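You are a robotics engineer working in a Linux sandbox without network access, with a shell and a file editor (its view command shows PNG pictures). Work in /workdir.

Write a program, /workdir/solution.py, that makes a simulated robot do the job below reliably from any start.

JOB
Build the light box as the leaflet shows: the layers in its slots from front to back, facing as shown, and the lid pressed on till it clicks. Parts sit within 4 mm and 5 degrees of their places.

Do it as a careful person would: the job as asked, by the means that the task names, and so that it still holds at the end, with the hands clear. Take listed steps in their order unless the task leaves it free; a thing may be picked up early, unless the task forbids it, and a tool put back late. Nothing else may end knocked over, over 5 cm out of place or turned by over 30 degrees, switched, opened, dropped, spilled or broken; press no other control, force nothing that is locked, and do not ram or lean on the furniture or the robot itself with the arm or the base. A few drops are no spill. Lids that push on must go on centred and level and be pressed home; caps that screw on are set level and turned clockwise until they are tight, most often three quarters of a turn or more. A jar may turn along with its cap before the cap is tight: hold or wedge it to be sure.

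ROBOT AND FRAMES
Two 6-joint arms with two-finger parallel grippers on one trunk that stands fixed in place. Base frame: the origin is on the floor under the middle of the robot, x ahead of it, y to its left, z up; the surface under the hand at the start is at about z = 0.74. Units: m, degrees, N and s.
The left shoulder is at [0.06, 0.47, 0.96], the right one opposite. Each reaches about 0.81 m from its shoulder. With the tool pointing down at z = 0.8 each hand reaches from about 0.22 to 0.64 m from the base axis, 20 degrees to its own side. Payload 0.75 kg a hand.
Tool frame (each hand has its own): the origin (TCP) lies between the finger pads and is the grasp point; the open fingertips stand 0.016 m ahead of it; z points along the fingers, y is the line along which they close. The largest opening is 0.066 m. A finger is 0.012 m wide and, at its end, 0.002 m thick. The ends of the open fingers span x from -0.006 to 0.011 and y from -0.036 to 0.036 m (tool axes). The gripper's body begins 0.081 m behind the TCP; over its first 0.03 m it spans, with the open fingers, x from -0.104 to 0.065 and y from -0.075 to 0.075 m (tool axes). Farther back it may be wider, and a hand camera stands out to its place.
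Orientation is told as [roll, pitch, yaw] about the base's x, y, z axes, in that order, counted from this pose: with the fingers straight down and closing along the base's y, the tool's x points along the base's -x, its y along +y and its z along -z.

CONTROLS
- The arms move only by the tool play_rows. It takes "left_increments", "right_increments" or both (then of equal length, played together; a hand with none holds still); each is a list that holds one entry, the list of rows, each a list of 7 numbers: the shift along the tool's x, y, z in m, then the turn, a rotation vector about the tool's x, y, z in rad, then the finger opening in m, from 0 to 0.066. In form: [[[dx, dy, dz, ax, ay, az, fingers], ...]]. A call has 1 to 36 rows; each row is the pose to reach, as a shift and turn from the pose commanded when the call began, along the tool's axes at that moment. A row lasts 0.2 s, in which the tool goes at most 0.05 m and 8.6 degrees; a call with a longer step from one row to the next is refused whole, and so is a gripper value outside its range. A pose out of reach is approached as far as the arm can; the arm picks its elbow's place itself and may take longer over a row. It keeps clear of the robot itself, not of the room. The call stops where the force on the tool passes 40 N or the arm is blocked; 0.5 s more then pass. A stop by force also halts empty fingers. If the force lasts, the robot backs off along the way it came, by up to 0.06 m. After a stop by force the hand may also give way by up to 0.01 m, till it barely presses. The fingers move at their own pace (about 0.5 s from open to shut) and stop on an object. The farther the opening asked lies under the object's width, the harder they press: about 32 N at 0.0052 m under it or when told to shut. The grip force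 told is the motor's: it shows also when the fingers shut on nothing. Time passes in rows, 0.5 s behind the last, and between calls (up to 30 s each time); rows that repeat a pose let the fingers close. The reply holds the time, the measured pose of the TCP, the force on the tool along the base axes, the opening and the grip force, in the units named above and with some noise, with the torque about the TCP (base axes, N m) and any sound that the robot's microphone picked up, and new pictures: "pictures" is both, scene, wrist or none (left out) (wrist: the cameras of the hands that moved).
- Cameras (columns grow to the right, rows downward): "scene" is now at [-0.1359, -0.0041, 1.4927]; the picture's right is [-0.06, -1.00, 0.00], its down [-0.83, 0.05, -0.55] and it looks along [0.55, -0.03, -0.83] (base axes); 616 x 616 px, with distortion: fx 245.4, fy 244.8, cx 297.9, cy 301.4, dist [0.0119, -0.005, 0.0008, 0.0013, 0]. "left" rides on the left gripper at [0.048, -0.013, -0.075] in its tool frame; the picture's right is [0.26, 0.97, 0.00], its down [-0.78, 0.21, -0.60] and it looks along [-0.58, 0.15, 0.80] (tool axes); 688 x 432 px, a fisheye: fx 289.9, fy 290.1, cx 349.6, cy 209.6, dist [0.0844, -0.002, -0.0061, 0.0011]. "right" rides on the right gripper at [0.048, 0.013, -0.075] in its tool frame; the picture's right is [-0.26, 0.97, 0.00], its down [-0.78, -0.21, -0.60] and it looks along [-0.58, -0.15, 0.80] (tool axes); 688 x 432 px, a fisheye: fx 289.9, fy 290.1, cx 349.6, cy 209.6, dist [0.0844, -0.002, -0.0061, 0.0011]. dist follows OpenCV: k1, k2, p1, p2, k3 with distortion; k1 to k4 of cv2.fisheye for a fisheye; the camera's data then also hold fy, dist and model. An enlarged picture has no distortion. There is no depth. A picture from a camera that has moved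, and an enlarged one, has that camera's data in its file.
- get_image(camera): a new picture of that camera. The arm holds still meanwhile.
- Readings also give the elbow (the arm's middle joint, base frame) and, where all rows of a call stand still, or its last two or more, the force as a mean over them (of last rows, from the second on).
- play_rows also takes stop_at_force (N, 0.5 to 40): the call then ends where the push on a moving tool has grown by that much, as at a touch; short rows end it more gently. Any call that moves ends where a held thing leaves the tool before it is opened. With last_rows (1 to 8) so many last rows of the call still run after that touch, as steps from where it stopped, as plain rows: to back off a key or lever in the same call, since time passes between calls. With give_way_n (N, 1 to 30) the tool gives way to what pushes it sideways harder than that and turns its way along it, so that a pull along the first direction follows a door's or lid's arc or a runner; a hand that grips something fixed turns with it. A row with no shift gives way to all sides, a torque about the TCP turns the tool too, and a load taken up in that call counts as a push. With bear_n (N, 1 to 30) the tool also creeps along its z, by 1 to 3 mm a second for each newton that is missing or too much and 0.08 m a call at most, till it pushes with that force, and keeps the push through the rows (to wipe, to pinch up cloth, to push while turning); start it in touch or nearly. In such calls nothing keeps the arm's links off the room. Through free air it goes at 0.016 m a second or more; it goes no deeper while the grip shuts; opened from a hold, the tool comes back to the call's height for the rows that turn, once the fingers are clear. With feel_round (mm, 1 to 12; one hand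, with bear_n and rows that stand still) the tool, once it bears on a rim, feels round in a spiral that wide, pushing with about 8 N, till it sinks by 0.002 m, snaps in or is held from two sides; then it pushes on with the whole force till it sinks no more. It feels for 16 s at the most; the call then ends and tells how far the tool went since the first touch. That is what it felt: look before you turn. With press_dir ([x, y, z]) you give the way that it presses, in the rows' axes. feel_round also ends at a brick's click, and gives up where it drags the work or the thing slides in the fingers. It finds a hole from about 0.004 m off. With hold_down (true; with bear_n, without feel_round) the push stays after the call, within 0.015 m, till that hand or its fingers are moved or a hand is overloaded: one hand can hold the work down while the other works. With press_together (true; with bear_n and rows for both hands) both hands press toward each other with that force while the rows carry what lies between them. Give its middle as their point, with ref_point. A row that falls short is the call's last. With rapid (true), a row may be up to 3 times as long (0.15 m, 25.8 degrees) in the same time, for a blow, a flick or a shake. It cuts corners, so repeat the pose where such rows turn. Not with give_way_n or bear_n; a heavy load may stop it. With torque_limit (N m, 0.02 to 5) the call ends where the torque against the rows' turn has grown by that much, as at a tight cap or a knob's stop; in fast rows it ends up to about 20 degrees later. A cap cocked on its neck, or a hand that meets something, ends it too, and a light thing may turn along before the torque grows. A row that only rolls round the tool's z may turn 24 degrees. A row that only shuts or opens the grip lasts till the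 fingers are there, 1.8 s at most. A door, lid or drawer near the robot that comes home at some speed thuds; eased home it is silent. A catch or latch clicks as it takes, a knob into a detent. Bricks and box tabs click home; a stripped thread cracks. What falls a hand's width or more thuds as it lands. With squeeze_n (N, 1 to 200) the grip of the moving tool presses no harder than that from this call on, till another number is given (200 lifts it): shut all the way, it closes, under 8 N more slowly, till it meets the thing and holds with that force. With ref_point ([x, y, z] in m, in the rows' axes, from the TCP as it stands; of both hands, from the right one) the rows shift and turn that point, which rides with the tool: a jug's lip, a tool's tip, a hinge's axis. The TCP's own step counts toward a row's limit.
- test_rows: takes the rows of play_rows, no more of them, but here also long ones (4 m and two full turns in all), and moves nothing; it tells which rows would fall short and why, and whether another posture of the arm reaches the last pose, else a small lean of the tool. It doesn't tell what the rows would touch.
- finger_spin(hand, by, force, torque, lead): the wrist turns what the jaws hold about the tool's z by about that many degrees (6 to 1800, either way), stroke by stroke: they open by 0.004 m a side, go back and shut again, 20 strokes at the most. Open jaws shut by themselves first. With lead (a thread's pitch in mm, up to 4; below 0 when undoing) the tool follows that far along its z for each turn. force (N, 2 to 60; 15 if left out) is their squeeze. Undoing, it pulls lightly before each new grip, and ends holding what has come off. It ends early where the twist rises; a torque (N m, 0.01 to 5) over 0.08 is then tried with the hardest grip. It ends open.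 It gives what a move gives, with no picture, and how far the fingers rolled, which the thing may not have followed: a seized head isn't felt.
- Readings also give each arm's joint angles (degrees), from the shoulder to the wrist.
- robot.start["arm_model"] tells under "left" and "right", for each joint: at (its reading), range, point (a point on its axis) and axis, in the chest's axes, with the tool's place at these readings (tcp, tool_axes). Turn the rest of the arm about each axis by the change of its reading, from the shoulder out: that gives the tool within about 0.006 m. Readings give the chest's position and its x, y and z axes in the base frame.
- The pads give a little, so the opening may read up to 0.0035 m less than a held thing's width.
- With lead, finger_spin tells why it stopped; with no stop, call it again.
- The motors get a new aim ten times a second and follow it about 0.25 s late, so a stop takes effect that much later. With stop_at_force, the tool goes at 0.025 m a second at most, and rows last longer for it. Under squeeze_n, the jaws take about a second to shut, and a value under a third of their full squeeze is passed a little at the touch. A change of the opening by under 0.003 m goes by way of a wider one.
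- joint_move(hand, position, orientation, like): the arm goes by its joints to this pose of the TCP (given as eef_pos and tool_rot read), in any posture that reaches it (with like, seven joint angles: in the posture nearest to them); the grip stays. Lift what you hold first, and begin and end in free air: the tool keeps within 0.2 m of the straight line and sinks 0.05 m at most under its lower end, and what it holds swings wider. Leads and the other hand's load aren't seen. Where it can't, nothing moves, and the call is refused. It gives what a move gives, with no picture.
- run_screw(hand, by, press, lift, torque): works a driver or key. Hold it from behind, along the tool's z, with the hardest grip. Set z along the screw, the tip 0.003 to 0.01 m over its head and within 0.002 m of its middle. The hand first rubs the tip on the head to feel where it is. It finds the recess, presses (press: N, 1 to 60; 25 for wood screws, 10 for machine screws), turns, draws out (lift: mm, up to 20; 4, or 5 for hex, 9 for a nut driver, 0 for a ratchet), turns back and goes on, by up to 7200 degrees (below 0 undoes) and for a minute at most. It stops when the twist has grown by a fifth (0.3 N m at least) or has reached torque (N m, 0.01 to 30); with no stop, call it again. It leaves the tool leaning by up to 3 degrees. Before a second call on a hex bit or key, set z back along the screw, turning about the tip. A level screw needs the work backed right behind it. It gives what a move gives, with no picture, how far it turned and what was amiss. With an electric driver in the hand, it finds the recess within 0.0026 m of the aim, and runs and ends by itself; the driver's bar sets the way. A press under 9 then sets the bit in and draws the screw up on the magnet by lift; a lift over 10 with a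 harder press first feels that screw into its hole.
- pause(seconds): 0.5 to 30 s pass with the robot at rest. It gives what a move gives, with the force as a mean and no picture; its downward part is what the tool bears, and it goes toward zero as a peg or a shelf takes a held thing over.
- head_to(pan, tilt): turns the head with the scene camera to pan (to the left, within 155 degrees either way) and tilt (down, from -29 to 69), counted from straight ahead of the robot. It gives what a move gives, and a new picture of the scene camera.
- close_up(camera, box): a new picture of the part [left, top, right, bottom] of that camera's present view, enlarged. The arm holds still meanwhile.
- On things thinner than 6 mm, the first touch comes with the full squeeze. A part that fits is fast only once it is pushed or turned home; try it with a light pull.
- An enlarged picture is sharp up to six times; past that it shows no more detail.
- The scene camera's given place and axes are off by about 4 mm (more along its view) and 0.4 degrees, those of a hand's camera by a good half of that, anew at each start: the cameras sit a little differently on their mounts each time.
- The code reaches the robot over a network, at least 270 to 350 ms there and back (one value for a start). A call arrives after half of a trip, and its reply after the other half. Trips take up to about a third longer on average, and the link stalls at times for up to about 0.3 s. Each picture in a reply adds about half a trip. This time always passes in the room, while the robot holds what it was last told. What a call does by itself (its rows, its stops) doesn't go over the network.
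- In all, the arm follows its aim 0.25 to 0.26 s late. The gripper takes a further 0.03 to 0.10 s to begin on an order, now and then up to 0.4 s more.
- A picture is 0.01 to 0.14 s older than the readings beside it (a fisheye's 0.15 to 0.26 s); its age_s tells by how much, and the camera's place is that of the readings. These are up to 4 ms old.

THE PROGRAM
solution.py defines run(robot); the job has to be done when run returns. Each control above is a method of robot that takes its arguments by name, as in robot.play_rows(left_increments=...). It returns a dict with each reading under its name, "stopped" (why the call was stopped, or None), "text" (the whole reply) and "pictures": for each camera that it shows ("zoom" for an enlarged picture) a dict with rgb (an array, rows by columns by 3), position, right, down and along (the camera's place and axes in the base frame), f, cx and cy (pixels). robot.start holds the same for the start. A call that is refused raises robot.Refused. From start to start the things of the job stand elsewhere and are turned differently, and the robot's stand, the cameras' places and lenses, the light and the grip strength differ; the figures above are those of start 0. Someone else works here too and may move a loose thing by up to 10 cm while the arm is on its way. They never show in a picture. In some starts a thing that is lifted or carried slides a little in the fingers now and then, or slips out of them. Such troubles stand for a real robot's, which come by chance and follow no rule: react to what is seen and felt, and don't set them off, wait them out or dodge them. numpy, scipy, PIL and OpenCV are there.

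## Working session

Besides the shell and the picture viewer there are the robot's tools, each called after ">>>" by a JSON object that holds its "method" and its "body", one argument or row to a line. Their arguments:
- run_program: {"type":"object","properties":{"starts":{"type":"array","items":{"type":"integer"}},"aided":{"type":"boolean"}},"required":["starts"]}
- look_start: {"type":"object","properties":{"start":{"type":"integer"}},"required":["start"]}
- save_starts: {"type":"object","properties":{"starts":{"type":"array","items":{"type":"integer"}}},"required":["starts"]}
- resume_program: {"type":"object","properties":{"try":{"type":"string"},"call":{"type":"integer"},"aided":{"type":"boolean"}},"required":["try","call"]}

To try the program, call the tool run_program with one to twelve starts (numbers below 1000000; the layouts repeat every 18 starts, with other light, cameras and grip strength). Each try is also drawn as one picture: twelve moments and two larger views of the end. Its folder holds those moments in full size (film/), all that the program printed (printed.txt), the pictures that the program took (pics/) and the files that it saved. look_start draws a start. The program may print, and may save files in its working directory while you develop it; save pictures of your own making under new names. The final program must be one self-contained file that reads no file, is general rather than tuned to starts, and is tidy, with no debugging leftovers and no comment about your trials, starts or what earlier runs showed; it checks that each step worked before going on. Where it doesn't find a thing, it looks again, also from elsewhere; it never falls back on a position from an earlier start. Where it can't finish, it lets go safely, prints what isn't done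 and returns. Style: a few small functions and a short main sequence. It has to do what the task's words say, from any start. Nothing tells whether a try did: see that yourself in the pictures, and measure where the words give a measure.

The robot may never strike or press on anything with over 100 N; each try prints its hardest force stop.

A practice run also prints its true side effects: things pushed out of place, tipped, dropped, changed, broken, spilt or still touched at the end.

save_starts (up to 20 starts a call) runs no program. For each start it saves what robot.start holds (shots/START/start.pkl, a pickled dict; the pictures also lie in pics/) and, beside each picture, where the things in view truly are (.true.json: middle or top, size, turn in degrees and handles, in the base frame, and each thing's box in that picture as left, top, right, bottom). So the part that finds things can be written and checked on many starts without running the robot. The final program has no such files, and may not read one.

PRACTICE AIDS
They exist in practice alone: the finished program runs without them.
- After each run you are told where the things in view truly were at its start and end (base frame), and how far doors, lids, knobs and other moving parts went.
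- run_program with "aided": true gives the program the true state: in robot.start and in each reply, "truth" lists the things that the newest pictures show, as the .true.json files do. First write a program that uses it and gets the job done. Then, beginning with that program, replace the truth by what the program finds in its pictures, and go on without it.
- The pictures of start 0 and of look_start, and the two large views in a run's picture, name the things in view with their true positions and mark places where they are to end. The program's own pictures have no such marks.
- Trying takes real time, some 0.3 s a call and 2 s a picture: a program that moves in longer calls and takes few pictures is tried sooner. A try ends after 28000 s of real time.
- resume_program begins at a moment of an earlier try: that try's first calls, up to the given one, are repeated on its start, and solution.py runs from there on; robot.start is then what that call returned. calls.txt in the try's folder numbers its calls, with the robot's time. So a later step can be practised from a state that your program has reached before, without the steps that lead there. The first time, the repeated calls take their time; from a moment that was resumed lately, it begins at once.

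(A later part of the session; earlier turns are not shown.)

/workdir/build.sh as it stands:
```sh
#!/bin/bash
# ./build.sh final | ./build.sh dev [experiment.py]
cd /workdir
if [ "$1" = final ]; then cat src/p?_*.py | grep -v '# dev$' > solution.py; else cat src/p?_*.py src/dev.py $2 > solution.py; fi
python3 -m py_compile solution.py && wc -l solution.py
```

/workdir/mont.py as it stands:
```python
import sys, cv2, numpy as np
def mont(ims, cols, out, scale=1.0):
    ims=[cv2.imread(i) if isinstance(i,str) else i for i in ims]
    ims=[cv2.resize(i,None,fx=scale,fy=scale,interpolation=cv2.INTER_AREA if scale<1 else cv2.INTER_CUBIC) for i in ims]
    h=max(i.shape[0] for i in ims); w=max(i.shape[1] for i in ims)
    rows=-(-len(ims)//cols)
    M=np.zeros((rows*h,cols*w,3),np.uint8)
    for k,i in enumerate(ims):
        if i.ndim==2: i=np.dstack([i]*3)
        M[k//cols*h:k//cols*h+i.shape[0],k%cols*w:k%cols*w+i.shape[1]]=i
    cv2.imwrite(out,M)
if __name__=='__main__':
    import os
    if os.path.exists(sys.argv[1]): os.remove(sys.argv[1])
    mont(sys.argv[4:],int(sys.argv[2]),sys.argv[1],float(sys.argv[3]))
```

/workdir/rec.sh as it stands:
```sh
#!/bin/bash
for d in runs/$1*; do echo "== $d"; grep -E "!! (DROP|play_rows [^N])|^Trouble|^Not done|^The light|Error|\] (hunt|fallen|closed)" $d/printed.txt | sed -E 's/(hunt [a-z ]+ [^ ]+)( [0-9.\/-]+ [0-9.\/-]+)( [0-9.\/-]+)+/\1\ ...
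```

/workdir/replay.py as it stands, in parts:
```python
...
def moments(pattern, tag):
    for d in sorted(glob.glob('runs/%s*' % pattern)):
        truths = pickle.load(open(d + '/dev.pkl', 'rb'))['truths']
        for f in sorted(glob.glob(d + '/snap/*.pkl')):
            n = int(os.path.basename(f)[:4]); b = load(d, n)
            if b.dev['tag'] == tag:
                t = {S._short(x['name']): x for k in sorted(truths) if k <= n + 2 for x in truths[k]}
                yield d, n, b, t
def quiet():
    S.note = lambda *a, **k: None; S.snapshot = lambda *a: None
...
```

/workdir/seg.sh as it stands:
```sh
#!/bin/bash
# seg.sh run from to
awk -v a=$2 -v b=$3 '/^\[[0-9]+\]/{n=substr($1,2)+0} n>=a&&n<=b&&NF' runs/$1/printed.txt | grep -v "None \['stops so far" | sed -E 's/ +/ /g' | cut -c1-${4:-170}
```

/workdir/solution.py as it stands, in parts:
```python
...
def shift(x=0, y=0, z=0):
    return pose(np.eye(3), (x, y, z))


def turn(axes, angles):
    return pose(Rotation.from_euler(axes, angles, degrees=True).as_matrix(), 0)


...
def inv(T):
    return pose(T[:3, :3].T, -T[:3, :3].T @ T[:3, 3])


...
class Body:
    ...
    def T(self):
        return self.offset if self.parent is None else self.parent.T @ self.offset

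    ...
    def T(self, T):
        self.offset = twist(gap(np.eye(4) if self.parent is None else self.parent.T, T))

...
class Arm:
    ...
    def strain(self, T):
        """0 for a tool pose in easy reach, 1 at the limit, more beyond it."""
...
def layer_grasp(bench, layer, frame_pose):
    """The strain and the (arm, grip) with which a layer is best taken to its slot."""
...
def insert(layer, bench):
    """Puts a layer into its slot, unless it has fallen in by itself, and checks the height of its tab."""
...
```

>>> {"method": "run_program", "body": {
  "starts": [126,127,129,130,132,135,137,140],
  "aided": true
}}

```text
start 126: the program ran to its end; ended at 704 s after 445 calls; force stops 0; side effects: none; picture: runs/019_start126/film.png
truly, at the start (base frame, m): oak light box frame middle [0.546, -0.027, 0.808], turned -100.0 degrees; clear front pane middle [0.426, 0.177, 0.807], turned -88.0 degrees; black card layer middle [0.512, -0.251, 0.807], turned -88.0 degrees; blue card layer middle [0.526, 0.18, 0.807], turned -88.0 degrees; purple card layer middle [0.412, -0.253, 0.807], turned -88.0 degrees; pink card layer middle [0.326, 0.175, 0.807], turned -88.0 degrees; orange card layer middle [0.476, 0.179, 0.807], turned -88.0 degrees; yellow card layer middle [0.462, -0.252, 0.807], turned -88.0 degrees; white diffuser sheet middle [0.362, -0.255, 0.807], turned -88.0 degrees; green lamp panel middle [0.375, 0.176, 0.808], turned -88.0 degrees; oak light box lid middle [0.331, -0.034, 0.773], turned -79.0 degrees; card layer board middle [0.43, -0.038, 0.751], turned -88.0 degrees
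truly, at the end (base frame, m): oak light box frame middle [0.357, -0.039, 0.808], turned -90.0 degrees; clear front pane middle [0.316, -0.038, 0.823], turned -90.0 degrees; black card layer middle [0.326, -0.039, 0.823], turned -90.0 degrees; blue card layer middle [0.336, -0.04, 0.823], turned -90.0 degrees; purple card layer middle [0.347, -0.04, 0.823], turned -90.0 degrees; pink card layer middle [0.357, -0.039, 0.823], turned -90.0 degrees; orange card layer middle [0.368, -0.038, 0.823], turned -90.0 degrees; green lamp panel middle [0.397, -0.038, 0.823], turned -90.0 degrees; oak light box lid middle [0.357, -0.039, 0.886], turned -90.0 degrees

start 127: the program ran to its end; ended at 623 s after 406 calls; force stops 0; side effects: none; picture: runs/019_start127/film.png
truly, at the start (base frame, m): oak light box frame middle [0.492, 0.11, 0.808], turned -90.0 degrees; clear front pane middle [0.431, 0.325, 0.807], turned -90.0 degrees; black card layer middle [0.506, -0.105, 0.807], turned -90.0 degrees; blue card layer middle [0.531, 0.325, 0.807], turned -90.0 degrees; purple card layer middle [0.407, -0.105, 0.807], turned -90.0 degrees; pink card layer middle [0.332, 0.325, 0.807], turned -90.0 degrees; orange card layer middle [0.482, 0.325, 0.807], turned -90.0 degrees; yellow card layer middle [0.457, -0.105, 0.807], turned -90.0 degrees; white diffuser sheet middle [0.356, -0.105, 0.807], turned -90.0 degrees; green lamp panel middle [0.38, 0.325, 0.808], turned -90.0 degrees; oak light box lid middle [0.343, 0.11, 0.773], turned -90.0 degrees; card layer board middle [0.43, 0.11, 0.751], turned -90.0 degrees
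truly, at the end (base frame, m): oak light box frame middle [0.352, 0.079, 0.808], turned -89.0 degrees; clear front pane middle [0.311, 0.078, 0.823], turned -89.0 degrees; black card layer middle [0.321, 0.08, 0.823], turned -89.0 degrees; blue card layer middle [0.331, 0.078, 0.823], turned -89.0 degrees; purple card layer middle [0.341, 0.08, 0.823], turned -89.0 degrees; pink card layer middle [0.352, 0.079, 0.823], turned -89.0 degrees; orange card layer middle [0.361, 0.079, 0.823], turned -89.0 degrees; yellow card layer middle [0.372, 0.08, 0.823], turned -89.0 degrees; white diffuser sheet middle [0.382, 0.079, 0.823], turned -89.0 degrees; green lamp panel middle [0.392, 0.08, 0.823], turned -89.0 degrees; oak light box lid middle [0.352, 0.079, 0.886], turned -89.0 degrees

start 129: the program ran to its end; ended at 665 s after 425 calls; force stops 0; side effects: none; picture: runs/019_start129/film.png
truly, at the start (base frame, m): oak light box frame middle [0.52, -0.028, 0.808], turned -131.0 degrees; clear front pane middle [0.431, 0.175, 0.807], turned -90.0 degrees; black card layer middle [0.506, -0.255, 0.807], turned -90.0 degrees; blue card layer middle [0.532, 0.175, 0.807], turned -90.0 degrees; purple card layer middle [0.407, -0.255, 0.807], turned -90.0 degrees; pink card layer middle [0.332, 0.175, 0.807], turned -90.0 degrees; orange card layer middle [0.482, 0.175, 0.807], turned -90.0 degrees; yellow card layer middle [0.456, -0.255, 0.807], turned -90.0 degrees; white diffuser sheet middle [0.356, -0.255, 0.807], turned -90.0 degrees; green lamp panel middle [0.38, 0.175, 0.808], turned -90.0 degrees; oak light box lid middle [0.343, -0.04, 0.773], turned -90.0 degrees; card layer board middle [0.43, -0.04, 0.751], turned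 -90.0 degrees
truly, at the end (base frame, m): oak light box frame middle [0.353, -0.077, 0.808], turned -88.0 degrees; clear front pane middle [0.312, -0.079, 0.823], turned -88.0 degrees; black card layer middle [0.322, -0.078, 0.823], turned -88.0 degrees; blue card layer middle [0.333, -0.078, 0.823], turned -88.0 degrees; purple card layer middle [0.343, -0.076, 0.823], turned -88.0 degrees; pink card layer middle [0.353, -0.077, 0.823], turned -88.0 degrees; orange card layer middle [0.364, -0.077, 0.823], turned -88.0 degrees; yellow card layer middle [0.373, -0.076, 0.823], turned -88.0 degrees; white diffuser sheet middle [0.384, -0.075, 0.823], turned -88.0 degrees; green lamp panel middle [0.393, -0.075, 0.823], turned -88.0 degrees; oak light box lid middle [0.353, -0.077, 0.886], turned -88.0 degrees

start 130: the program ran to its end; ended at 706 s after 440 calls; force stops 0; side effects: none; picture: runs/019_start130/film.png
truly, at the start (base frame, m): oak light box frame middle [0.537, -0.035, 0.808], turned 96.0 degrees; clear front pane middle [0.431, 0.175, 0.807], turned -90.0 degrees; black card layer middle [0.507, -0.255, 0.807], turned -90.0 degrees; blue card layer middle [0.532, 0.175, 0.807], turned -90.0 degrees; purple card layer middle [0.407, -0.255, 0.807], turned -90.0 degrees; pink card layer middle [0.332, 0.175, 0.807], turned -90.0 degrees; orange card layer middle [0.482, 0.175, 0.807], turned -90.0 degrees; yellow card layer middle [0.457, -0.255, 0.807], turned -90.0 degrees; white diffuser sheet middle [0.357, -0.255, 0.807], turned -90.0 degrees; green lamp panel middle [0.38, 0.175, 0.808], turned -90.0 degrees; oak light box lid middle [0.352, -0.052, 0.773], turned 125.0 degrees; card layer board middle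 [0.43, -0.04, 0.751], turned -90.0 degrees
truly, at the end (base frame, m): oak light box frame middle [0.357, -0.006, 0.808], turned -90.0 degrees; clear front pane middle [0.315, -0.006, 0.823], turned -90.0 degrees; black card layer middle [0.326, -0.005, 0.823], turned -90.0 degrees; blue card layer middle [0.336, -0.006, 0.823], turned -90.0 degrees; purple card layer middle [0.346, -0.006, 0.823], turned -90.0 degrees; pink card layer middle [0.357, -0.006, 0.823], turned -90.0 degrees; orange card layer middle [0.366, -0.005, 0.823], turned -90.0 degrees; yellow card layer middle [0.377, -0.007, 0.823], turned -90.0 degrees; white diffuser sheet middle [0.387, -0.006, 0.823], turned -90.0 degrees; green lamp panel middle [0.396, -0.007, 0.823], turned -90.0 degrees; oak light box lid middle [0.357, -0.006, 0.886], turned 90.0 degrees

start 132: the program ran to its end; ended at 459 s after 255 calls; force stops 0; side effects: none; picture: runs/019_start132/film.png
truly, at the start (base frame, m): oak light box frame middle [0.492, 0.06, 0.808], turned -90.0 degrees; clear front pane middle [0.432, 0.275, 0.807], turned -90.0 degrees; black card layer middle [0.506, -0.155, 0.807], turned -90.0 degrees; blue card layer middle [0.532, 0.275, 0.807], turned -90.0 degrees; purple card layer middle [0.407, -0.155, 0.807], turned -90.0 degrees; pink card layer middle [0.332, 0.275, 0.807], turned -90.0 degrees; orange card layer middle [0.482, 0.275, 0.807], turned -90.0 degrees; yellow card layer middle [0.456, -0.155, 0.807], turned -90.0 degrees; white diffuser sheet middle [0.356, -0.155, 0.807], turned -90.0 degrees; green lamp panel middle [0.38, 0.275, 0.808], turned -90.0 degrees; oak light box lid middle [0.343, 0.06, 0.773], turned -90.0 degrees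; card layer board middle [0.43, 0.06, 0.751], turned -90.0 degrees
truly, at the end (base frame, m): oak light box frame middle [0.35, 0.062, 0.808], turned -87.0 degrees; clear front pane middle [0.309, 0.061, 0.823], turned -87.0 degrees; black card layer middle [0.319, 0.062, 0.823], turned -87.0 degrees; blue card layer middle [0.329, 0.061, 0.823], turned -87.0 degrees; purple card layer middle [0.339, 0.062, 0.823], turned -87.0 degrees; pink card layer middle [0.353, 0.384, 0.799], turned 150.0 degrees; orange card layer middle [0.469, 0.277, 0.807], turned -89.0 degrees; yellow card layer middle [0.453, -0.153, 0.807], turned -89.0 degrees; white diffuser sheet middle [0.356, -0.155, 0.807], turned -89.0 degrees; green lamp panel middle [0.374, 0.275, 0.808], turned -89.0 degrees; oak light box lid middle [0.388, 0.491, 0.765], turned -2.0 degrees

start 135: the program ran to its end; ended at 639 s after 410 calls; force stops 0; side effects: none; picture: runs/019_start135/film.png
truly, at the start (base frame, m): oak light box frame middle [0.492, 0.06, 0.808], turned -90.0 degrees; clear front pane middle [0.432, 0.275, 0.807], turned -90.0 degrees; black card layer middle [0.506, -0.155, 0.807], turned -90.0 degrees; blue card layer middle [0.532, 0.275, 0.807], turned -90.0 degrees; purple card layer middle [0.407, -0.155, 0.807], turned -90.0 degrees; pink card layer middle [0.332, 0.275, 0.807], turned -90.0 degrees; orange card layer middle [0.482, 0.275, 0.807], turned -90.0 degrees; yellow card layer middle [0.456, -0.155, 0.807], turned -90.0 degrees; white diffuser sheet middle [0.356, -0.155, 0.807], turned -90.0 degrees; green lamp panel middle [0.38, 0.275, 0.808], turned -90.0 degrees; oak light box lid middle [0.343, 0.06, 0.773], turned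 -90.0 degrees; card layer board middle [0.43, 0.06, 0.751], turned -90.0 degrees; light box leaflet middle [0.75, 0.148, 0.873], turned -103.0 degrees
truly, at the end (base frame, m): oak light box frame middle [0.353, 0.029, 0.808], turned -90.0 degrees; clear front pane middle [0.312, 0.03, 0.823], turned -90.0 degrees; black card layer middle [0.322, 0.03, 0.823], turned -90.0 degrees; blue card layer middle [0.332, 0.03, 0.823], turned -90.0 degrees; purple card layer middle [0.343, 0.03, 0.823], turned -90.0 degrees; pink card layer middle [0.353, 0.03, 0.823], turned -90.0 degrees; orange card layer middle [0.363, 0.028, 0.823], turned -90.0 degrees; yellow card layer middle [0.374, 0.029, 0.823], turned -90.0 degrees; white diffuser sheet middle [0.384, 0.03, 0.823], turned -90.0 degrees; green lamp panel middle [0.393, 0.029, 0.823], turned -90.0 degrees; oak light box lid middle [0.353, 0.029, 0.886], turned -90.0 degrees

start 137: the program ran to its end; ended at 621 s after 408 calls; force stops 0; side effects: none; picture: runs/019_start137/film.png
truly, at the start (base frame, m): oak light box frame middle [0.542, 0.11, 0.808], turned -90.0 degrees; clear front pane middle [0.481, 0.325, 0.807], turned -90.0 degrees; black card layer middle [0.556, -0.105, 0.807], turned -90.0 degrees; blue card layer middle [0.581, 0.325, 0.807], turned -90.0 degrees; purple card layer middle [0.457, -0.105, 0.807], turned -90.0 degrees; pink card layer middle [0.382, 0.325, 0.807], turned -90.0 degrees; orange card layer middle [0.532, 0.325, 0.807], turned -90.0 degrees; yellow card layer middle [0.507, -0.105, 0.807], turned -90.0 degrees; white diffuser sheet middle [0.406, -0.105, 0.807], turned -90.0 degrees; green lamp panel middle [0.43, 0.325, 0.808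], turned -90.0 degrees; oak light box lid middle [0.393, 0.11, 0.773], turned -90.0 degrees; card layer board middle [0.48, 0.11, 0.751], turned -90.0 degrees; short card divider middle [0.595, -0.878, 0.768], turned -90.0 degrees; divider stand middle [0.62, -0.878, 0.75], turned -90.0 degrees; long card divider middle [0.645, -0.878, 0.768], turned -90.0 degrees; light box leaflet middle [0.776, 0.109, 0.873], turned -98.0 degrees
truly, at the end (base frame, m): oak light box frame middle [0.413, 0.087, 0.808], turned -99.0 degrees; clear front pane middle [0.371, 0.093, 0.823], turned -99.0 degrees; black card layer middle [0.382, 0.092, 0.823], turned -99.0 degrees; blue card layer middle [0.392, 0.091, 0.823], turned -99.0 degrees; purple card layer middle [0.402, 0.09, 0.823], turned -99.0 degrees; pink card layer middle [0.412, 0.088, 0.823], turned -99.0 degrees; orange card layer middle [0.422, 0.085, 0.823], turned -99.0 degrees; yellow card layer middle [0.433, 0.084, 0.823], turned -99.0 degrees; white diffuser sheet middle [0.443, 0.083, 0.823], turned -99.0 degrees; green lamp panel middle [0.452, 0.08, 0.823], turned -99.0 degrees; oak light box lid middle [0.413, 0.087, 0.886], turned -99.0 degrees

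start 140: the program ran to its end; ended at 634 s after 414 calls; force stops 0; side effects: none; picture: runs/019_start140/film.png
truly, at the start (base frame, m): oak light box frame middle [0.576, 0.21, 0.808], turned -179.0 degrees; clear front pane middle [0.482, 0.377, 0.807], turned -91.0 degrees; black card layer middle [0.55, -0.055, 0.807], turned -91.0 degrees; blue card layer middle [0.583, 0.375, 0.807], turned -91.0 degrees; purple card layer middle [0.451, -0.053, 0.807], turned -91.0 degrees; pink card layer middle [0.383, 0.378, 0.807], turned -91.0 degrees; orange card layer middle [0.533, 0.376, 0.807], turned -91.0 degrees; yellow card layer middle [0.5, -0.054, 0.807], turned -91.0 degrees; white diffuser sheet middle [0.4, -0.052, 0.807], turned -91.0 degrees; green lamp panel middle [0.431, 0.377, 0.808], turned -91.0 degrees; oak light box lid middle [0.39, 0.163, 0.773], turned -91.0 degrees; card layer board middle [0.477, 0.162, 0.751], turned -91.0 degrees
truly, at the end (base frame, m): oak light box frame middle [0.393, 0.169, 0.808], turned -91.0 degrees; clear front pane middle [0.351, 0.17, 0.823], turned -91.0 degrees; black card layer middle [0.363, 0.169, 0.823], turned -91.0 degrees; blue card layer middle [0.372, 0.169, 0.823], turned -91.0 degrees; purple card layer middle [0.382, 0.17, 0.823], turned -91.0 degrees; pink card layer middle [0.392, 0.168, 0.823], turned -91.0 degrees; orange card layer middle [0.403, 0.169, 0.823], turned -91.0 degrees; yellow card layer middle [0.413, 0.168, 0.823], turned -91.0 degrees; white diffuser sheet middle [0.424, 0.169, 0.823], turned -91.0 degrees; green lamp panel middle [0.432, 0.169, 0.823], turned -91.0 degrees; oak light box lid middle [0.393, 0.169, 0.886], turned -91.0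 degrees
```

```bash
cd /workdir; ./rec.sh 019 190; grep -n "=== layer pink" runs/019_start132/printed.txt | head -3; ./seg.sh 019_start132 185 260 190
```

```text
== runs/019_start126
Trouble: the lid slipped out of the fingers
[386] !! play_rows stopped in row 1 (right hand): the held thing left the tool; the commanded pose is now the measured one ['stopped in row 1 (right hand): the held thing left the tool; the 
Trouble: the left arm was stopped: stopped in row 1 (right hand): the held thing left the tool; the commanded pose is now the measured one
[400] hunt lid 0.00/0.12 0.13/0.62 0.13/0.62 | est-true [ 2. -1.6 12.7] yaw 1.4 2.0 tilt 0
[400] fallen lid [424.6 -37.1 -8.4 0.6 -0.4 90. ]
[443] closed 0.76 113.33 [ -0.2 0. 112.8 -0.1 0.3 -0.1] | est-true [ 1.6 -1. 12.3] yaw -90.1 -90.0 tilt 0
The light box is built.
== runs/019_start127
[404] closed 0.79 113.4 [ -0.1 0.1 113. 0.2 0.2 -0.1] | est-true [0.1 5.7 6.3] yaw -89.5 -89.0 tilt 0
The light box is built.
== runs/019_start129
[423] closed 0.78 113.33 [ -0.1 0.2 113. 0.3 0.1 -0.2] | est-true [-0.4 3.9 7.8] yaw -87.3 -88.0 tilt 0
The light box is built.
== runs/019_start130
[438] closed 0.79 113.6 [ -0.2 0.2 113. 0.4 0.2 -0.1] | est-true [-2.3 1.6 6.3] yaw -90.4 90.0 tilt 0
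The light box is built.
== runs/019_start132
      2 Trouble: the pink layer is not in the fingers as it was
Trouble: the pink layer slipped out of the fingers
[244] hunt pink layer -0.00/0.33 -0.00/0.34 -0.00/0.47 | est-true [ 9.4 -2.5 -70. ] yaw -29.1 150.0 tilt 24
[244] fallen pink layer [-304.2 -74. -79.8 -19.6 -14.7 60. ]
Trouble: the pink layer was not found
[253] hunt pink layer -0.00/0.32 -0.00/0.33 -0.00/0.54 | est-true [ 4.4 -53. -52.9] yaw -116.9 150.0 tilt 24
[253] fallen pink layer [-301.1 -123.1 -4.1 -88.8 30.5 -10.2]
Trouble: there is no room for the fingers
Not done: insert the pink layer, insert the orange layer, insert the yellow layer, insert the white diffuser, insert the green lamp panel, press the lid on
== runs/019_start135
[408] closed 0.79 113.28 [ -0.1 -0.1 112.9 -0.1 0.2 -0.1] | est-true [ 5.8 0.8 -8.3] yaw -90.4 -90.0 tilt 0
The light box is built.
== runs/019_start137
[406] closed 0.72 113.19 [ -0. 0.2 112.9 0.3 0. -0.2] | est-true [-2.7 -1.1 4.3] yaw -99.0 -99.0 tilt 0
The light box is built.
== runs/019_start140
[412] closed 0.77 113.16 [ -0. 0. 113. 0.1 0. -0.1] | est-true [-7.2 -0.1 7.8] yaw -91.2 -91.0 tilt 0
The light box is built.
157:[195] === layer pink layer left 0 [-45.   0. 109.] [ 37.5   0.  -92.7] 1.0
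[186] locate frame 0.6 [-0. -0.2 -0.1 -0. -0. -0.1] | est-true [-8.9 -4. 6. ] yaw -88.3 -88.0 tilt 0
[186] sight left [0.54] [-6.8 -9.8 -4.3 1.7 -4.2 -2.9] change [ 0.3 -0.1 0.1 -0. -0. 0. ]
[186] choose purple layer [0.81, 0.81, 0.8, 0.64, 0.55, 0.63, 0.57, 0.5, 0.51, 0.3, 0.22] | est-true [-8.8 -5. 6. ] yaw -88.5 -88.0 tilt 1
[186] held purple layer 0.81 [ 0.5 -0.5 0.1 0.1 0. 0.1] in frame [ 0.6 -9.9 110.5 0.1 0. -0.2] | est-true [-8.8 -5. 6. ] yaw -88.5 -88.0 tilt 1
[186] entered [-68.4 0.8 95. 69.6 0.3 94.9]
[187] slide [ 0.2 -0.3 91.4 0.1 0. -0.2] [1.8, 1.9, 2.7]
[188] slide [-0.3 -0.6 71.3 0.2 0.1 0.2] [1.1, 1.4, 4.1]
[189] slide [ 1.4 0.8 48.4 0.3 0. 0.1] [0.7, 0.3, 2.6]
[190] slide [ 0.1 1.8 26.6 0.2 -0.1 -0.3] [1.0, 1.7, 3.2]
[191] slide [-0.3 1.6 4.4 0.2 -0.1 -0.3] [0.3, 1.2, 2.4]
[195] locate frame 0.63 [-0. -0.1 -0.1 -0.1 -0. 0.1] | est-true [-8.9 -4. 6. ] yaw -88.2 -88.0 tilt 0
[195] sight left [0.56] [-6.6 -9.9 -3.9 1.7 -4.2 -2.9] change [ 0.2 -0. 0.4 -0. -0. 0. ]
[195] seated purple layer 0.93 [-0.3 -0.2 -0.4 0. -0. -0. ] | est-true [-8.5 -4. 5.6] yaw -88.3 -88.0 tilt 0
[195] snapshot insert
[195] === layer pink layer left 0 [-45. 0. 109.] [ 37.5 0. -92.7] 1.0
[200] sight left [0.6] [-9.1 -5.5 -6.7 -0.2 -4. -3.7] change [-2.9 4.1 -2.8 -1.9 0.2 -0.7]
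[203] sight left [0.62] [-8.1 -3.9 -7.2 -0.3 -3.9 -4.1] change [ 0.8 1.7 -0.5 -0.1 0.1 -0.4]
[205] settle 1 [0.9 0.3 0.8]
[206] took pink layer 1.0 [-0.9 -0.3 -0.4 0.1 -0.1 0.1] | est-true [-6.8 -4.5 6.1] yaw -90.5 -90.0 tilt 3
[211] locate frame 0.61 [-0. 0. -0. -0.1 -0.1 -0. ] | est-true [-8.9 -3.9 6.1] yaw -88.3 -88.0 tilt 0
[211] sight right [0.54] [ 8.7 13.5 -6.9 1.6 1.2 -1.3] change [ 4.1 1.4 -0.4 -0.2 0.5 0.2]
[211] choose pink layer [0.23, 0.2, 0.22, 0.2, 0.23, 0.17, 0.24, 0.22, 0.24, 0.27, 0.17] | est-true [ 0.1 -99.1 37.1] yaw -86.5 -98.0 tilt 71
[211] held pink layer 0.27 [-12.6 5.9 0.5 -1.1 16.6 2.1] in frame [ 22.2 -9.4 163. -2.1 -16.7 1.3] | est-true [ 0.1 -99.1 37.1] yaw -86.5 -98.0 tilt 71
Trouble: the pink layer is not in the fingers as it was
[213] locate frame 0.59 [ 0. 0.1 0. -0. -0.1 0. ] | est-true [-8.9 -3.9 6.1] yaw -88.2 -88.0 tilt 0
[213] snapshot insert
[217] locate frame 0.62 [ 0. -0.1 -0.1 -0.1 -0.1 0. ] | est-true [-8.9 -4. 6.1] yaw -88.2 -88.0 tilt 0
[217] sight right [0.54] [ 5.6 12.7 -7.3 1.6 1. -1.5] change [-3.1 -0.9 -0.5 0.1 -0.2 -0.2]
[217] choose pink layer [0.27, 0.21, 0.23, 0.22, 0.21, 0.21, 0.22, 0.22, 0.24, 0.28, 0.16] | est-true [ -0.2 -100.1 37.1] yaw -85.6 -98.0 tilt 72
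[217] held pink layer 0.28 [-12.8 5.9 1.6 -0.6 17. 2.7] in frame [ 21.2 -8.3 162. -1.9 -16.6 2.3] | est-true [ -0.2 -100.1 37.1] yaw -85.6 -98.0 tilt 72
Trouble: the pink layer is not in the fingers as it was
[222] !! width pink layer 0.8 2.1
[223] !! width pink layer 2.1 0.8
[226] settle 6 [1.4 0.3 1.6]
[227] !! width pink layer 0.9 0.0
Trouble: the pink layer slipped out of the fingers
[238] locate frame 0.6 [-0.3 -2.2 -0.8 0.6 -0.1 0.7] | est-true [-6.9 -3.8 5.3] yaw -87.5 -87.0 tilt 0
[240] sight left [0.45, 0.44, 0.44, 0.22] [-7.2 -1.5 -6.5 -1.8 -4.4 -0.6] change [ 2.6 8.5 -0.8 -2.9 -0.3 2.1]
[242] sight left [0.46, 0.45, 0.48] [17.5 -4.1 -0.7 2.5 -1.6 -2.2] change [25.1 -2.5 3.8 4.2 2.9 -1.7]
[244] hunt pink layer -0.00/0.33 -0.00/0.34 -0.00/0.47 0.00/0.28 0.00/0.24 0.00/0.25 0.00/0.26 0.00/0.27 0.01/0.31 0.00/0.25 0.00/0.30 0.00/0.23 0.00/0.28 | est-true [ 9.4 -2.5 -70. ] yaw -2
[244] fallen pink layer [-304.2 -74. -79.8 -19.6 -14.7 60. ]
Trouble: the pink layer was not found
[247] locate frame 0.63 [-0.1 -1.4 -0.5 0.2 -0. 0. ] | est-true [-7.8 -3.8 5.7] yaw -87.5 -87.0 tilt 0
[249] sight left [0.44, 0.43, 0.44, 0.21] [-5.4 -2. -6.4 -1.9 -5. -0.5] change [ 4.5 8. -0.9 -2.9 -0.9 2.2]
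[251] sight left [0.43, 0.46, 0.42, 0.45] [15.9 -4.5 0.2 2.6 -1.4 -2.2] change [21.8 -2.4 4.7 4.4 3.6 -1.8]
[253] hunt pink layer -0.00/0.32 -0.00/0.33 -0.00/0.54 0.00/0.28 0.00/0.25 0.00/0.28 0.00/0.29 0.00/0.31 0.00/0.33 0.01/0.43 0.00/0.29 0.00/0.29 0.00/0.25 | est-true [ 4.4 -53. -52.9] yaw -1
[253] fallen pink layer [-301.1 -123.1 -4.1 -88.8 30.5 -10.2]
[253] snapshot insert
Trouble: there is no room for the fingers
Not done: insert the pink layer, insert the orange layer, insert the yellow layer, insert the white diffuser, insert the green lamp panel, press the lid on
real 474 s, cpu 80 s
```

View /workdir/runs/019_start132/film.png

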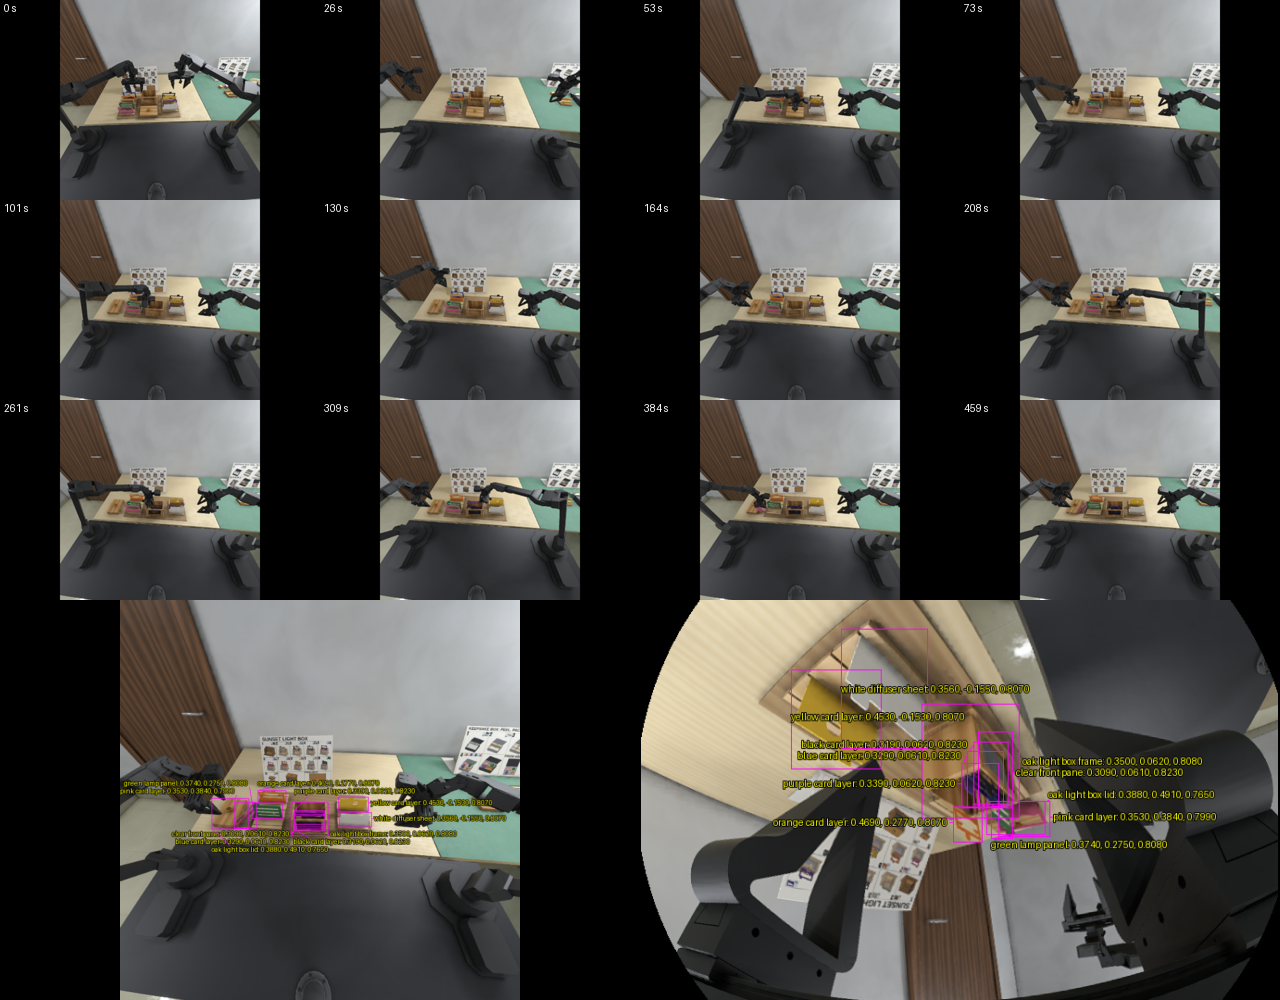

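```bash
cd /workdir && ls runs/019_start132/ov | awk -F_ '$1>=200 && $1<=244' | tr '\n' ' '; python3 mont.py tmp/m.png 3 0.75 runs/019_start132/ov/0203_sight0.jpg runs/019_start132/ov/0211_held0.jpg runs/019_start132/ov/0211_held1.jpg runs/019_start132/ov/0244_fallen*.jpg; sed -n 203,230p runs/019_start132/calls.txt | cut -c1-200
```

```text
0200_sight0.jpg 0203_sight0.jpg 0211_held0.jpg 0211_held1.jpg 0211_locate0.jpg 0211_sight0.jpg 0213_locate0.jpg 0217_held0.jpg 0217_held1.jpg 0217_locate0.jpg 0217_sight0.jpg 0238_locate0.jpg 0240_sight0.jpg 0242_sight0.jpg 0244_fallen0.jpg 0244_fallen1.jpg 0244_fallen2.jpg 203 330.8 s close_up
204 332.3 s play_rows
205 334.0 s play_rows
206 335.4 s play_rows
207 337.5 s play_rows
208 339.5 s play_rows
209 342.2 s play_rows
210 342.5 s close_up
211 343.0 s close_up
212 345.5 s play_rows
213 345.9 s close_up
214 347.3 s play_rows
215 348.3 s play_rows
216 348.7 s close_up
217 349.2 s close_up
218 351.5 s play_rows
219 354.2 s play_rows
220 362.3 s play_rows
221 365.0 s play_rows
222 367.8 s play_rows
223 369.6 s play_rows
224 371.1 s play_rows
225 372.3 s play_rows
226 373.4 s play_rows
227 374.6 s play_rows
228 375.9 s pause
229 377.3 s pause
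230 378.7 s pause
```

View /workdir/tmp/m.png

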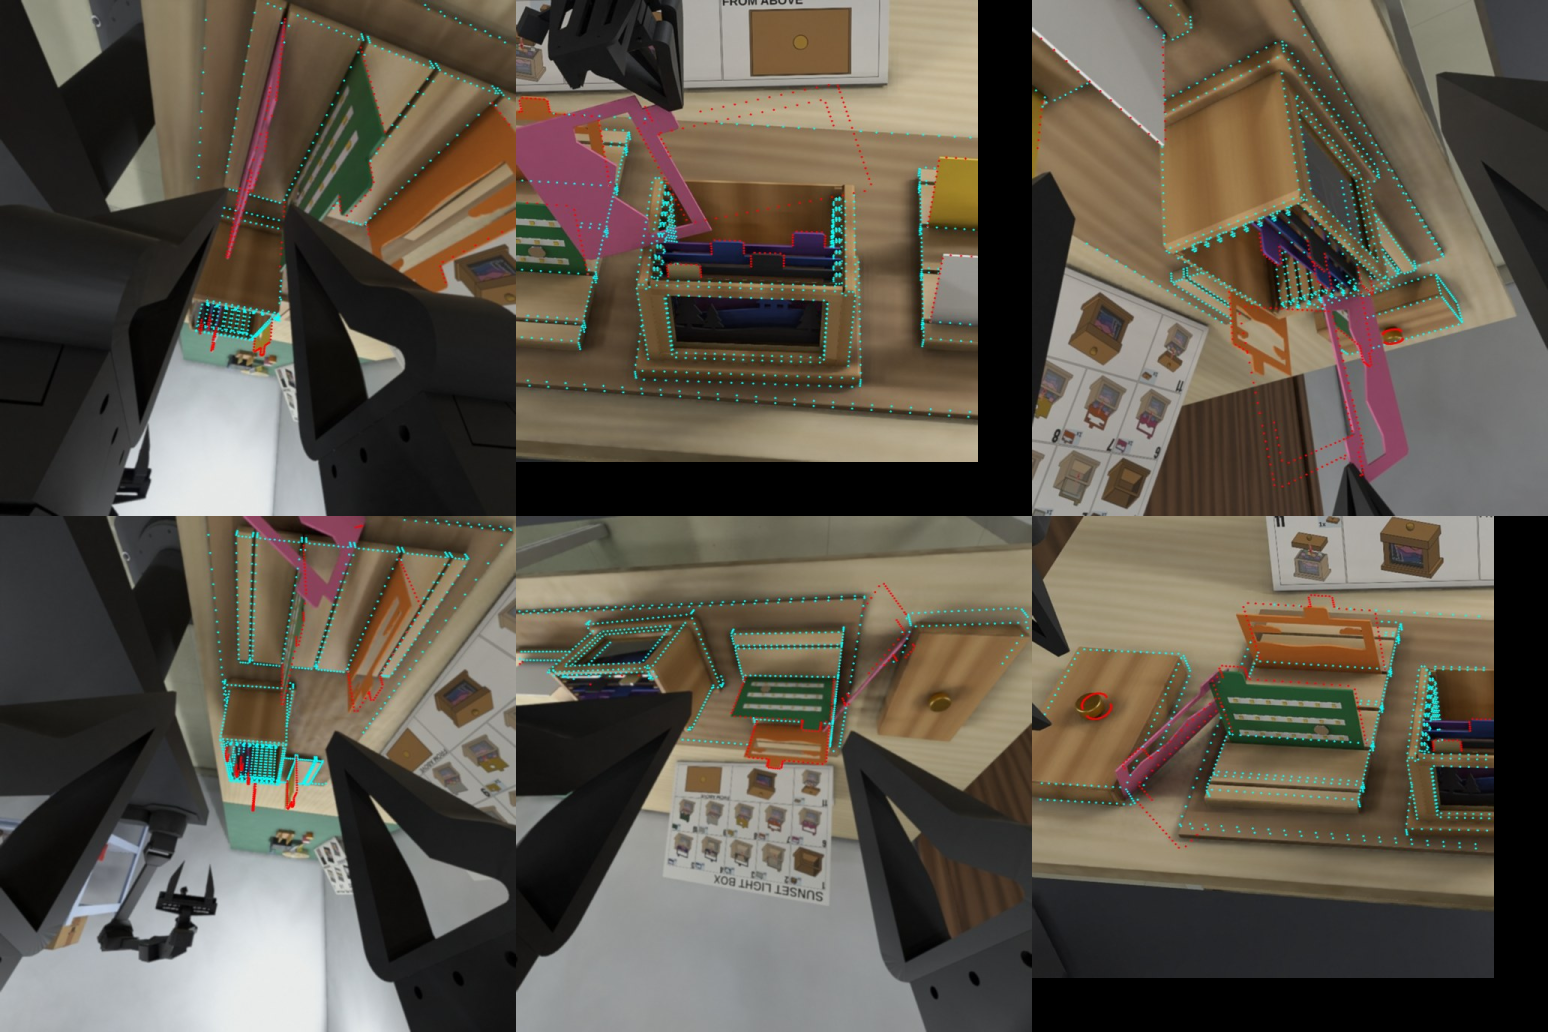

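```bash
cd /workdir && cat > exp/peek.py <<'EOF'
def experiment(robot):
    for k in range(3):
        r = robot.get_image(camera='scene')
        print([t for t in r['truth'] if 'pink' in t['name']], r['left_eef_pos'], r['left_tool_rot'], r['left_gripper_width'], r['left_grip_force'])
        robot.pause(seconds=1)
EOF
./build.sh dev exp/peek.py
```

```text
1423 solution.py
```

>>> {"method": "resume_program", "body": {
  "try": "019_start132",
  "call": 208,
  "aided": true
}}

```text
start 132: the program ran to its end; ended at 340 s after 1 calls; force stops 0; side effects: layer pink is still touched; picture: runs/020_start132/film.png
truly, at the start (base frame, m): oak light box frame middle [0.492, 0.06, 0.808], turned -90.0 degrees; clear front pane middle [0.432, 0.275, 0.807], turned -90.0 degrees; black card layer middle [0.506, -0.155, 0.807], turned -90.0 degrees; blue card layer middle [0.532, 0.275, 0.807], turned -90.0 degrees; purple card layer middle [0.407, -0.155, 0.807], turned -90.0 degrees; pink card layer middle [0.332, 0.275, 0.807], turned -90.0 degrees; orange card layer middle [0.482, 0.275, 0.807], turned -90.0 degrees; yellow card layer middle [0.456, -0.155, 0.807], turned -90.0 degrees; white diffuser sheet middle [0.356, -0.155, 0.807], turned -90.0 degrees; green lamp panel middle [0.38, 0.275, 0.808], turned -90.0 degrees; oak light box lid middle [0.343, 0.06, 0.773], turned -90.0 degrees; card layer board middle [0.43, 0.06, 0.751], turned -90.0 degrees
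truly, at the end (base frame, m): oak light box frame middle [0.355, 0.062, 0.808], turned -88.0 degrees; clear front pane middle [0.313, 0.061, 0.823], turned -88.0 degrees; black card layer middle [0.323, 0.062, 0.823], turned -88.0 degrees; blue card layer middle [0.334, 0.061, 0.823], turned -88.0 degrees; purple card layer middle [0.344, 0.062, 0.823], turned -88.0 degrees; pink card layer middle [0.329, 0.304, 0.929], turned -93.0 degrees; orange card layer middle [0.482, 0.275, 0.807], turned -90.0 degrees; yellow card layer middle [0.457, -0.155, 0.807], turned -90.0 degrees; white diffuser sheet middle [0.357, -0.155, 0.807], turned -90.0 degrees; green lamp panel middle [0.38, 0.275, 0.808], turned -90.0 degrees; oak light box lid middle [0.388, 0.484, 0.765], turned 1.0 degrees; card layer board middle [0.43, 0.06, 0.751], turned -90.0 degrees
```

```bash
cd /workdir && head -c 900 runs/020_start132/printed.txt; ls runs/020_start132/pics runs/020_start132/film | head -20; cat > tmp/r1.py <<'EOF'
import sys; sys.path.insert(0,'/workdir')
from replay import *
from solution import *
quiet()
seen=set()
for pat in ('019','016','014','015'):
  for d,n,b,t in moments(pat,'insert'):
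    k=int(d.split('start')[1])%18
    if k in seen: continue
    seen.add(k); out=[]
    for l in b.layers:
        s,(arm,grip)=layer_grasp(b,l,b.frame.T); seat=b.frame.T@l.seat
        tilt=np.degrees(np.arccos(-grip[2,2]))
        hi=max(arm.strain(shift(z=z)@T@grip) for T,z in ((l.T,190),(seat,175)))
        p=shift(l.tab,0,109); g2=p@turn('y',np.degrees(np.arctan2(l.tab,58)))@inv(p)@grip
        sw=max(arm.strain(shift(z=z)@seat@g2) for z in (4,100,175))
        out.append('%s%2.0f %.1f/%.1f/%.1f'%(arm.name[0],tilt,s,hi,sw))
    print('%2d'%k,' '.join(out).replace('0.','.'))
EOF
python3 tmp/r1.py
```

```text
[1] !! get_image None ['taken']
Error Traceback (most recent call last):
  File "solution.py", line 1412, in run
    try: (globals().get('experiment') or _run)(Spy(robot))
         ~~~~~~~~~~~~~~~~~~~~~~~~~~~~~~~~~~~~~^^^^^^^^^^^^
  File "solution.py", line 1422, in experiment
    print([t for t in r['truth'] if 'pink' in t['name']], r['left_eef_pos'], r['left_tool_rot'], r['left_gripper_width'], r['left_grip_force'])
                                                          ~^^^^^^^^^^^^^^^^
KeyError: 'left_eef_pos'

real 1 s, cpu 0 s
                                                                                                                                                                                                        
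                                                                                                                                                             runs/020_start132/film:
00_0s.png
01_20s.png
02_47s.png
03_67s.png
04_87s.png
05_116s.png
06_137s.png
07_173s.png
08_208s.png
09_246s.png
10_309s.png
11_340s.png

runs/020_start132/pics:
245_scene.json
245_scene.png
 0 l22 .0/.4/.0 r22 .0/.5/.0 l30 .2/.7/.1 r22 .0/.0/.0 l22 .3/.7/.0 l38 .3/.7/1.4 r22 .2/.6/1.3 r22 .0/.1/.0 l30 .3/.7/.0
 1 l22 .0/.0/.0 r30 .5/.9/.3 l22 .0/.5/.0 r30 .2/.6/.0 l22 .0/.0/.0 l22 .0/.0/.7 r46 .5/.8/1.5 r38 .2/.6/.0 l22 .0/.0/.0
 3 l22 .2/.7/.3 r22 .0/.4/.0 l30 .4/.8/.3 r22 .0/.0/.0 l30 .1/.6/.0 l46 .2/.6/1.3 r22 .0/.3/.9 r22 .0/.0/.0 l38 .1/.5/.0
 4 l22 .0/.0/.0 r22 .0/.3/.0 l30 .3/.8/.2 r22 .0/.0/.0 l22 .0/.3/.0 l30 .2/.6/1.4 r30 .1/.5/1.2 r22 .0/.4/.0 l22 .2/.6/.0
 6 l22 .0/.0/.0 r30 .1/.5/.2 l22 .0/.5/.0 r22 .3/.7/.0 l22 .0/.0/.0 l22 .0/.2/.9 r38 .5/.9/1.6 r30 .3/.7/.0 l22 .0/.0/.0
 9 l22 .0/.0/.0 r22 .3/.8/.0 l22 .1/.6/.0 r22 .0/.3/.0 l22 .0/.0/.0 l22 .1/.5/1.2 r38 .1/.5/1.2 r22 .3/.7/.0 l22 .0/.2/.0
11 l22 .0/.0/.0 r38 .8/1.2/.9 l22 .7/1.2/.0 r38 .1/.5/.1 l22 .0/.1/.0 l22 .2/.7/1.2 r46 .8/1.1/1.9 r38 .4/.8/.0 l22 .2/.7/.0
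14 l22 .0/.0/.0 r46 1.0/1.3/.6 l22 .6/1.1/.0 r46 .7/1.1/.0 l22 .0/.0/.0 l22 .0/.4/.2 l46 1.0/1.4/.0 l46 .6/1.0/.6 l22 .0/.0/.0
10 l22 .0/.0/.0 r22 .3/.8/.0 l22 .2/.7/.0 r22 .0/.4/.0 l22 .0/.0/.0 l22 .3/.7/1.4 r38 .2/.5/1.3 r22 .3/.8/.0 l22 .0/.4/.0
12 l22 .0/.0/.0 r30 .3/.7/.2 l22 .1/.6/.0 r30 .1/.5/.0 l22 .0/.0/.0 l22 .0/.2/.9 r46 .4/.7/1.4 r38 .1/.5/.0 l22 .0/.0/.0
13 l22 .0/.0/.0 r22 .3/.8/.0 l22 .0/.5/.0 r22 .0/.3/.0 l22 .0/.0/.0 l22 .1/.6/1.3 r30 .5/.9/1.6 r22 .3/.7/.0 l22 .0/.2/.0
17 l22 .0/.0/.0 r46 .6/1.0/.7 l22 .6/1.1/.0 r38 .1/.5/.0 l22 .0/.0/.0 l22 .2/.6/1.1 r46 .7/1.1/1.8 r38 .4/.8/.0 l22 .1/.5/.0
 8 l22 .0/.0/.0 r46 1.0/1.3/.6 l22 .6/1.1/.0 r46 .8/1.1/.0 l22 .0/.0/.0 l22 .0/.3/.3 l46 1.1/1.5/.0 l46 .7/1.1/.8 l22 .0/.0/.0
 2 l22 .0/.0/.0 r30 .4/.8/.3 l22 .0/.4/.0 r30 .0/.4/.0 l22 .0/.0/.0 l22 .0/.1/.7 r46 .3/.6/1.3 r30 .4/.8/.0 l22 .0/.0/.0
 5 l22 .0/.0/.0 r38 .6/1.1/.0 l30 .8/1.2/.0 r30 .1/.5/.0 l22 .0/.4/.0 l30 .3/.7/1.4 r46 .4/.7/1.4 r38 .2/.6/.0 l30 .1/.5/.0
 7 l22 .0/.0/.0 r38 .5/1.0/.0 l30 .6/1.0/.0 r30 .2/.6/.0 l22 .0/.3/.0 l30 .2/.6/1.3 r46 .5/.8/1.5 r38 .3/.7/.0 l22 .3/.7/.0
16 l22 .0/.0/.0 r38 .7/1.1/.0 l30 .8/1.3/.0 r38 .1/.5/.0 l22 .0/.1/.0 l22 .3/.8/1.4 r46 .8/1.1/1.8 r38 .6/.9/.0 l22 .1/.6/.0
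15 l22 .0/.0/.0 r22 .2/.7/.0 l22 .1/.5/.0 r22 .0/.3/.0 l22 .0/.0/.0 l22 .1/.6/1.3 r38 .1/.5/1.2 r22 .3/.7/.0 l22 .0/.2/.0
```

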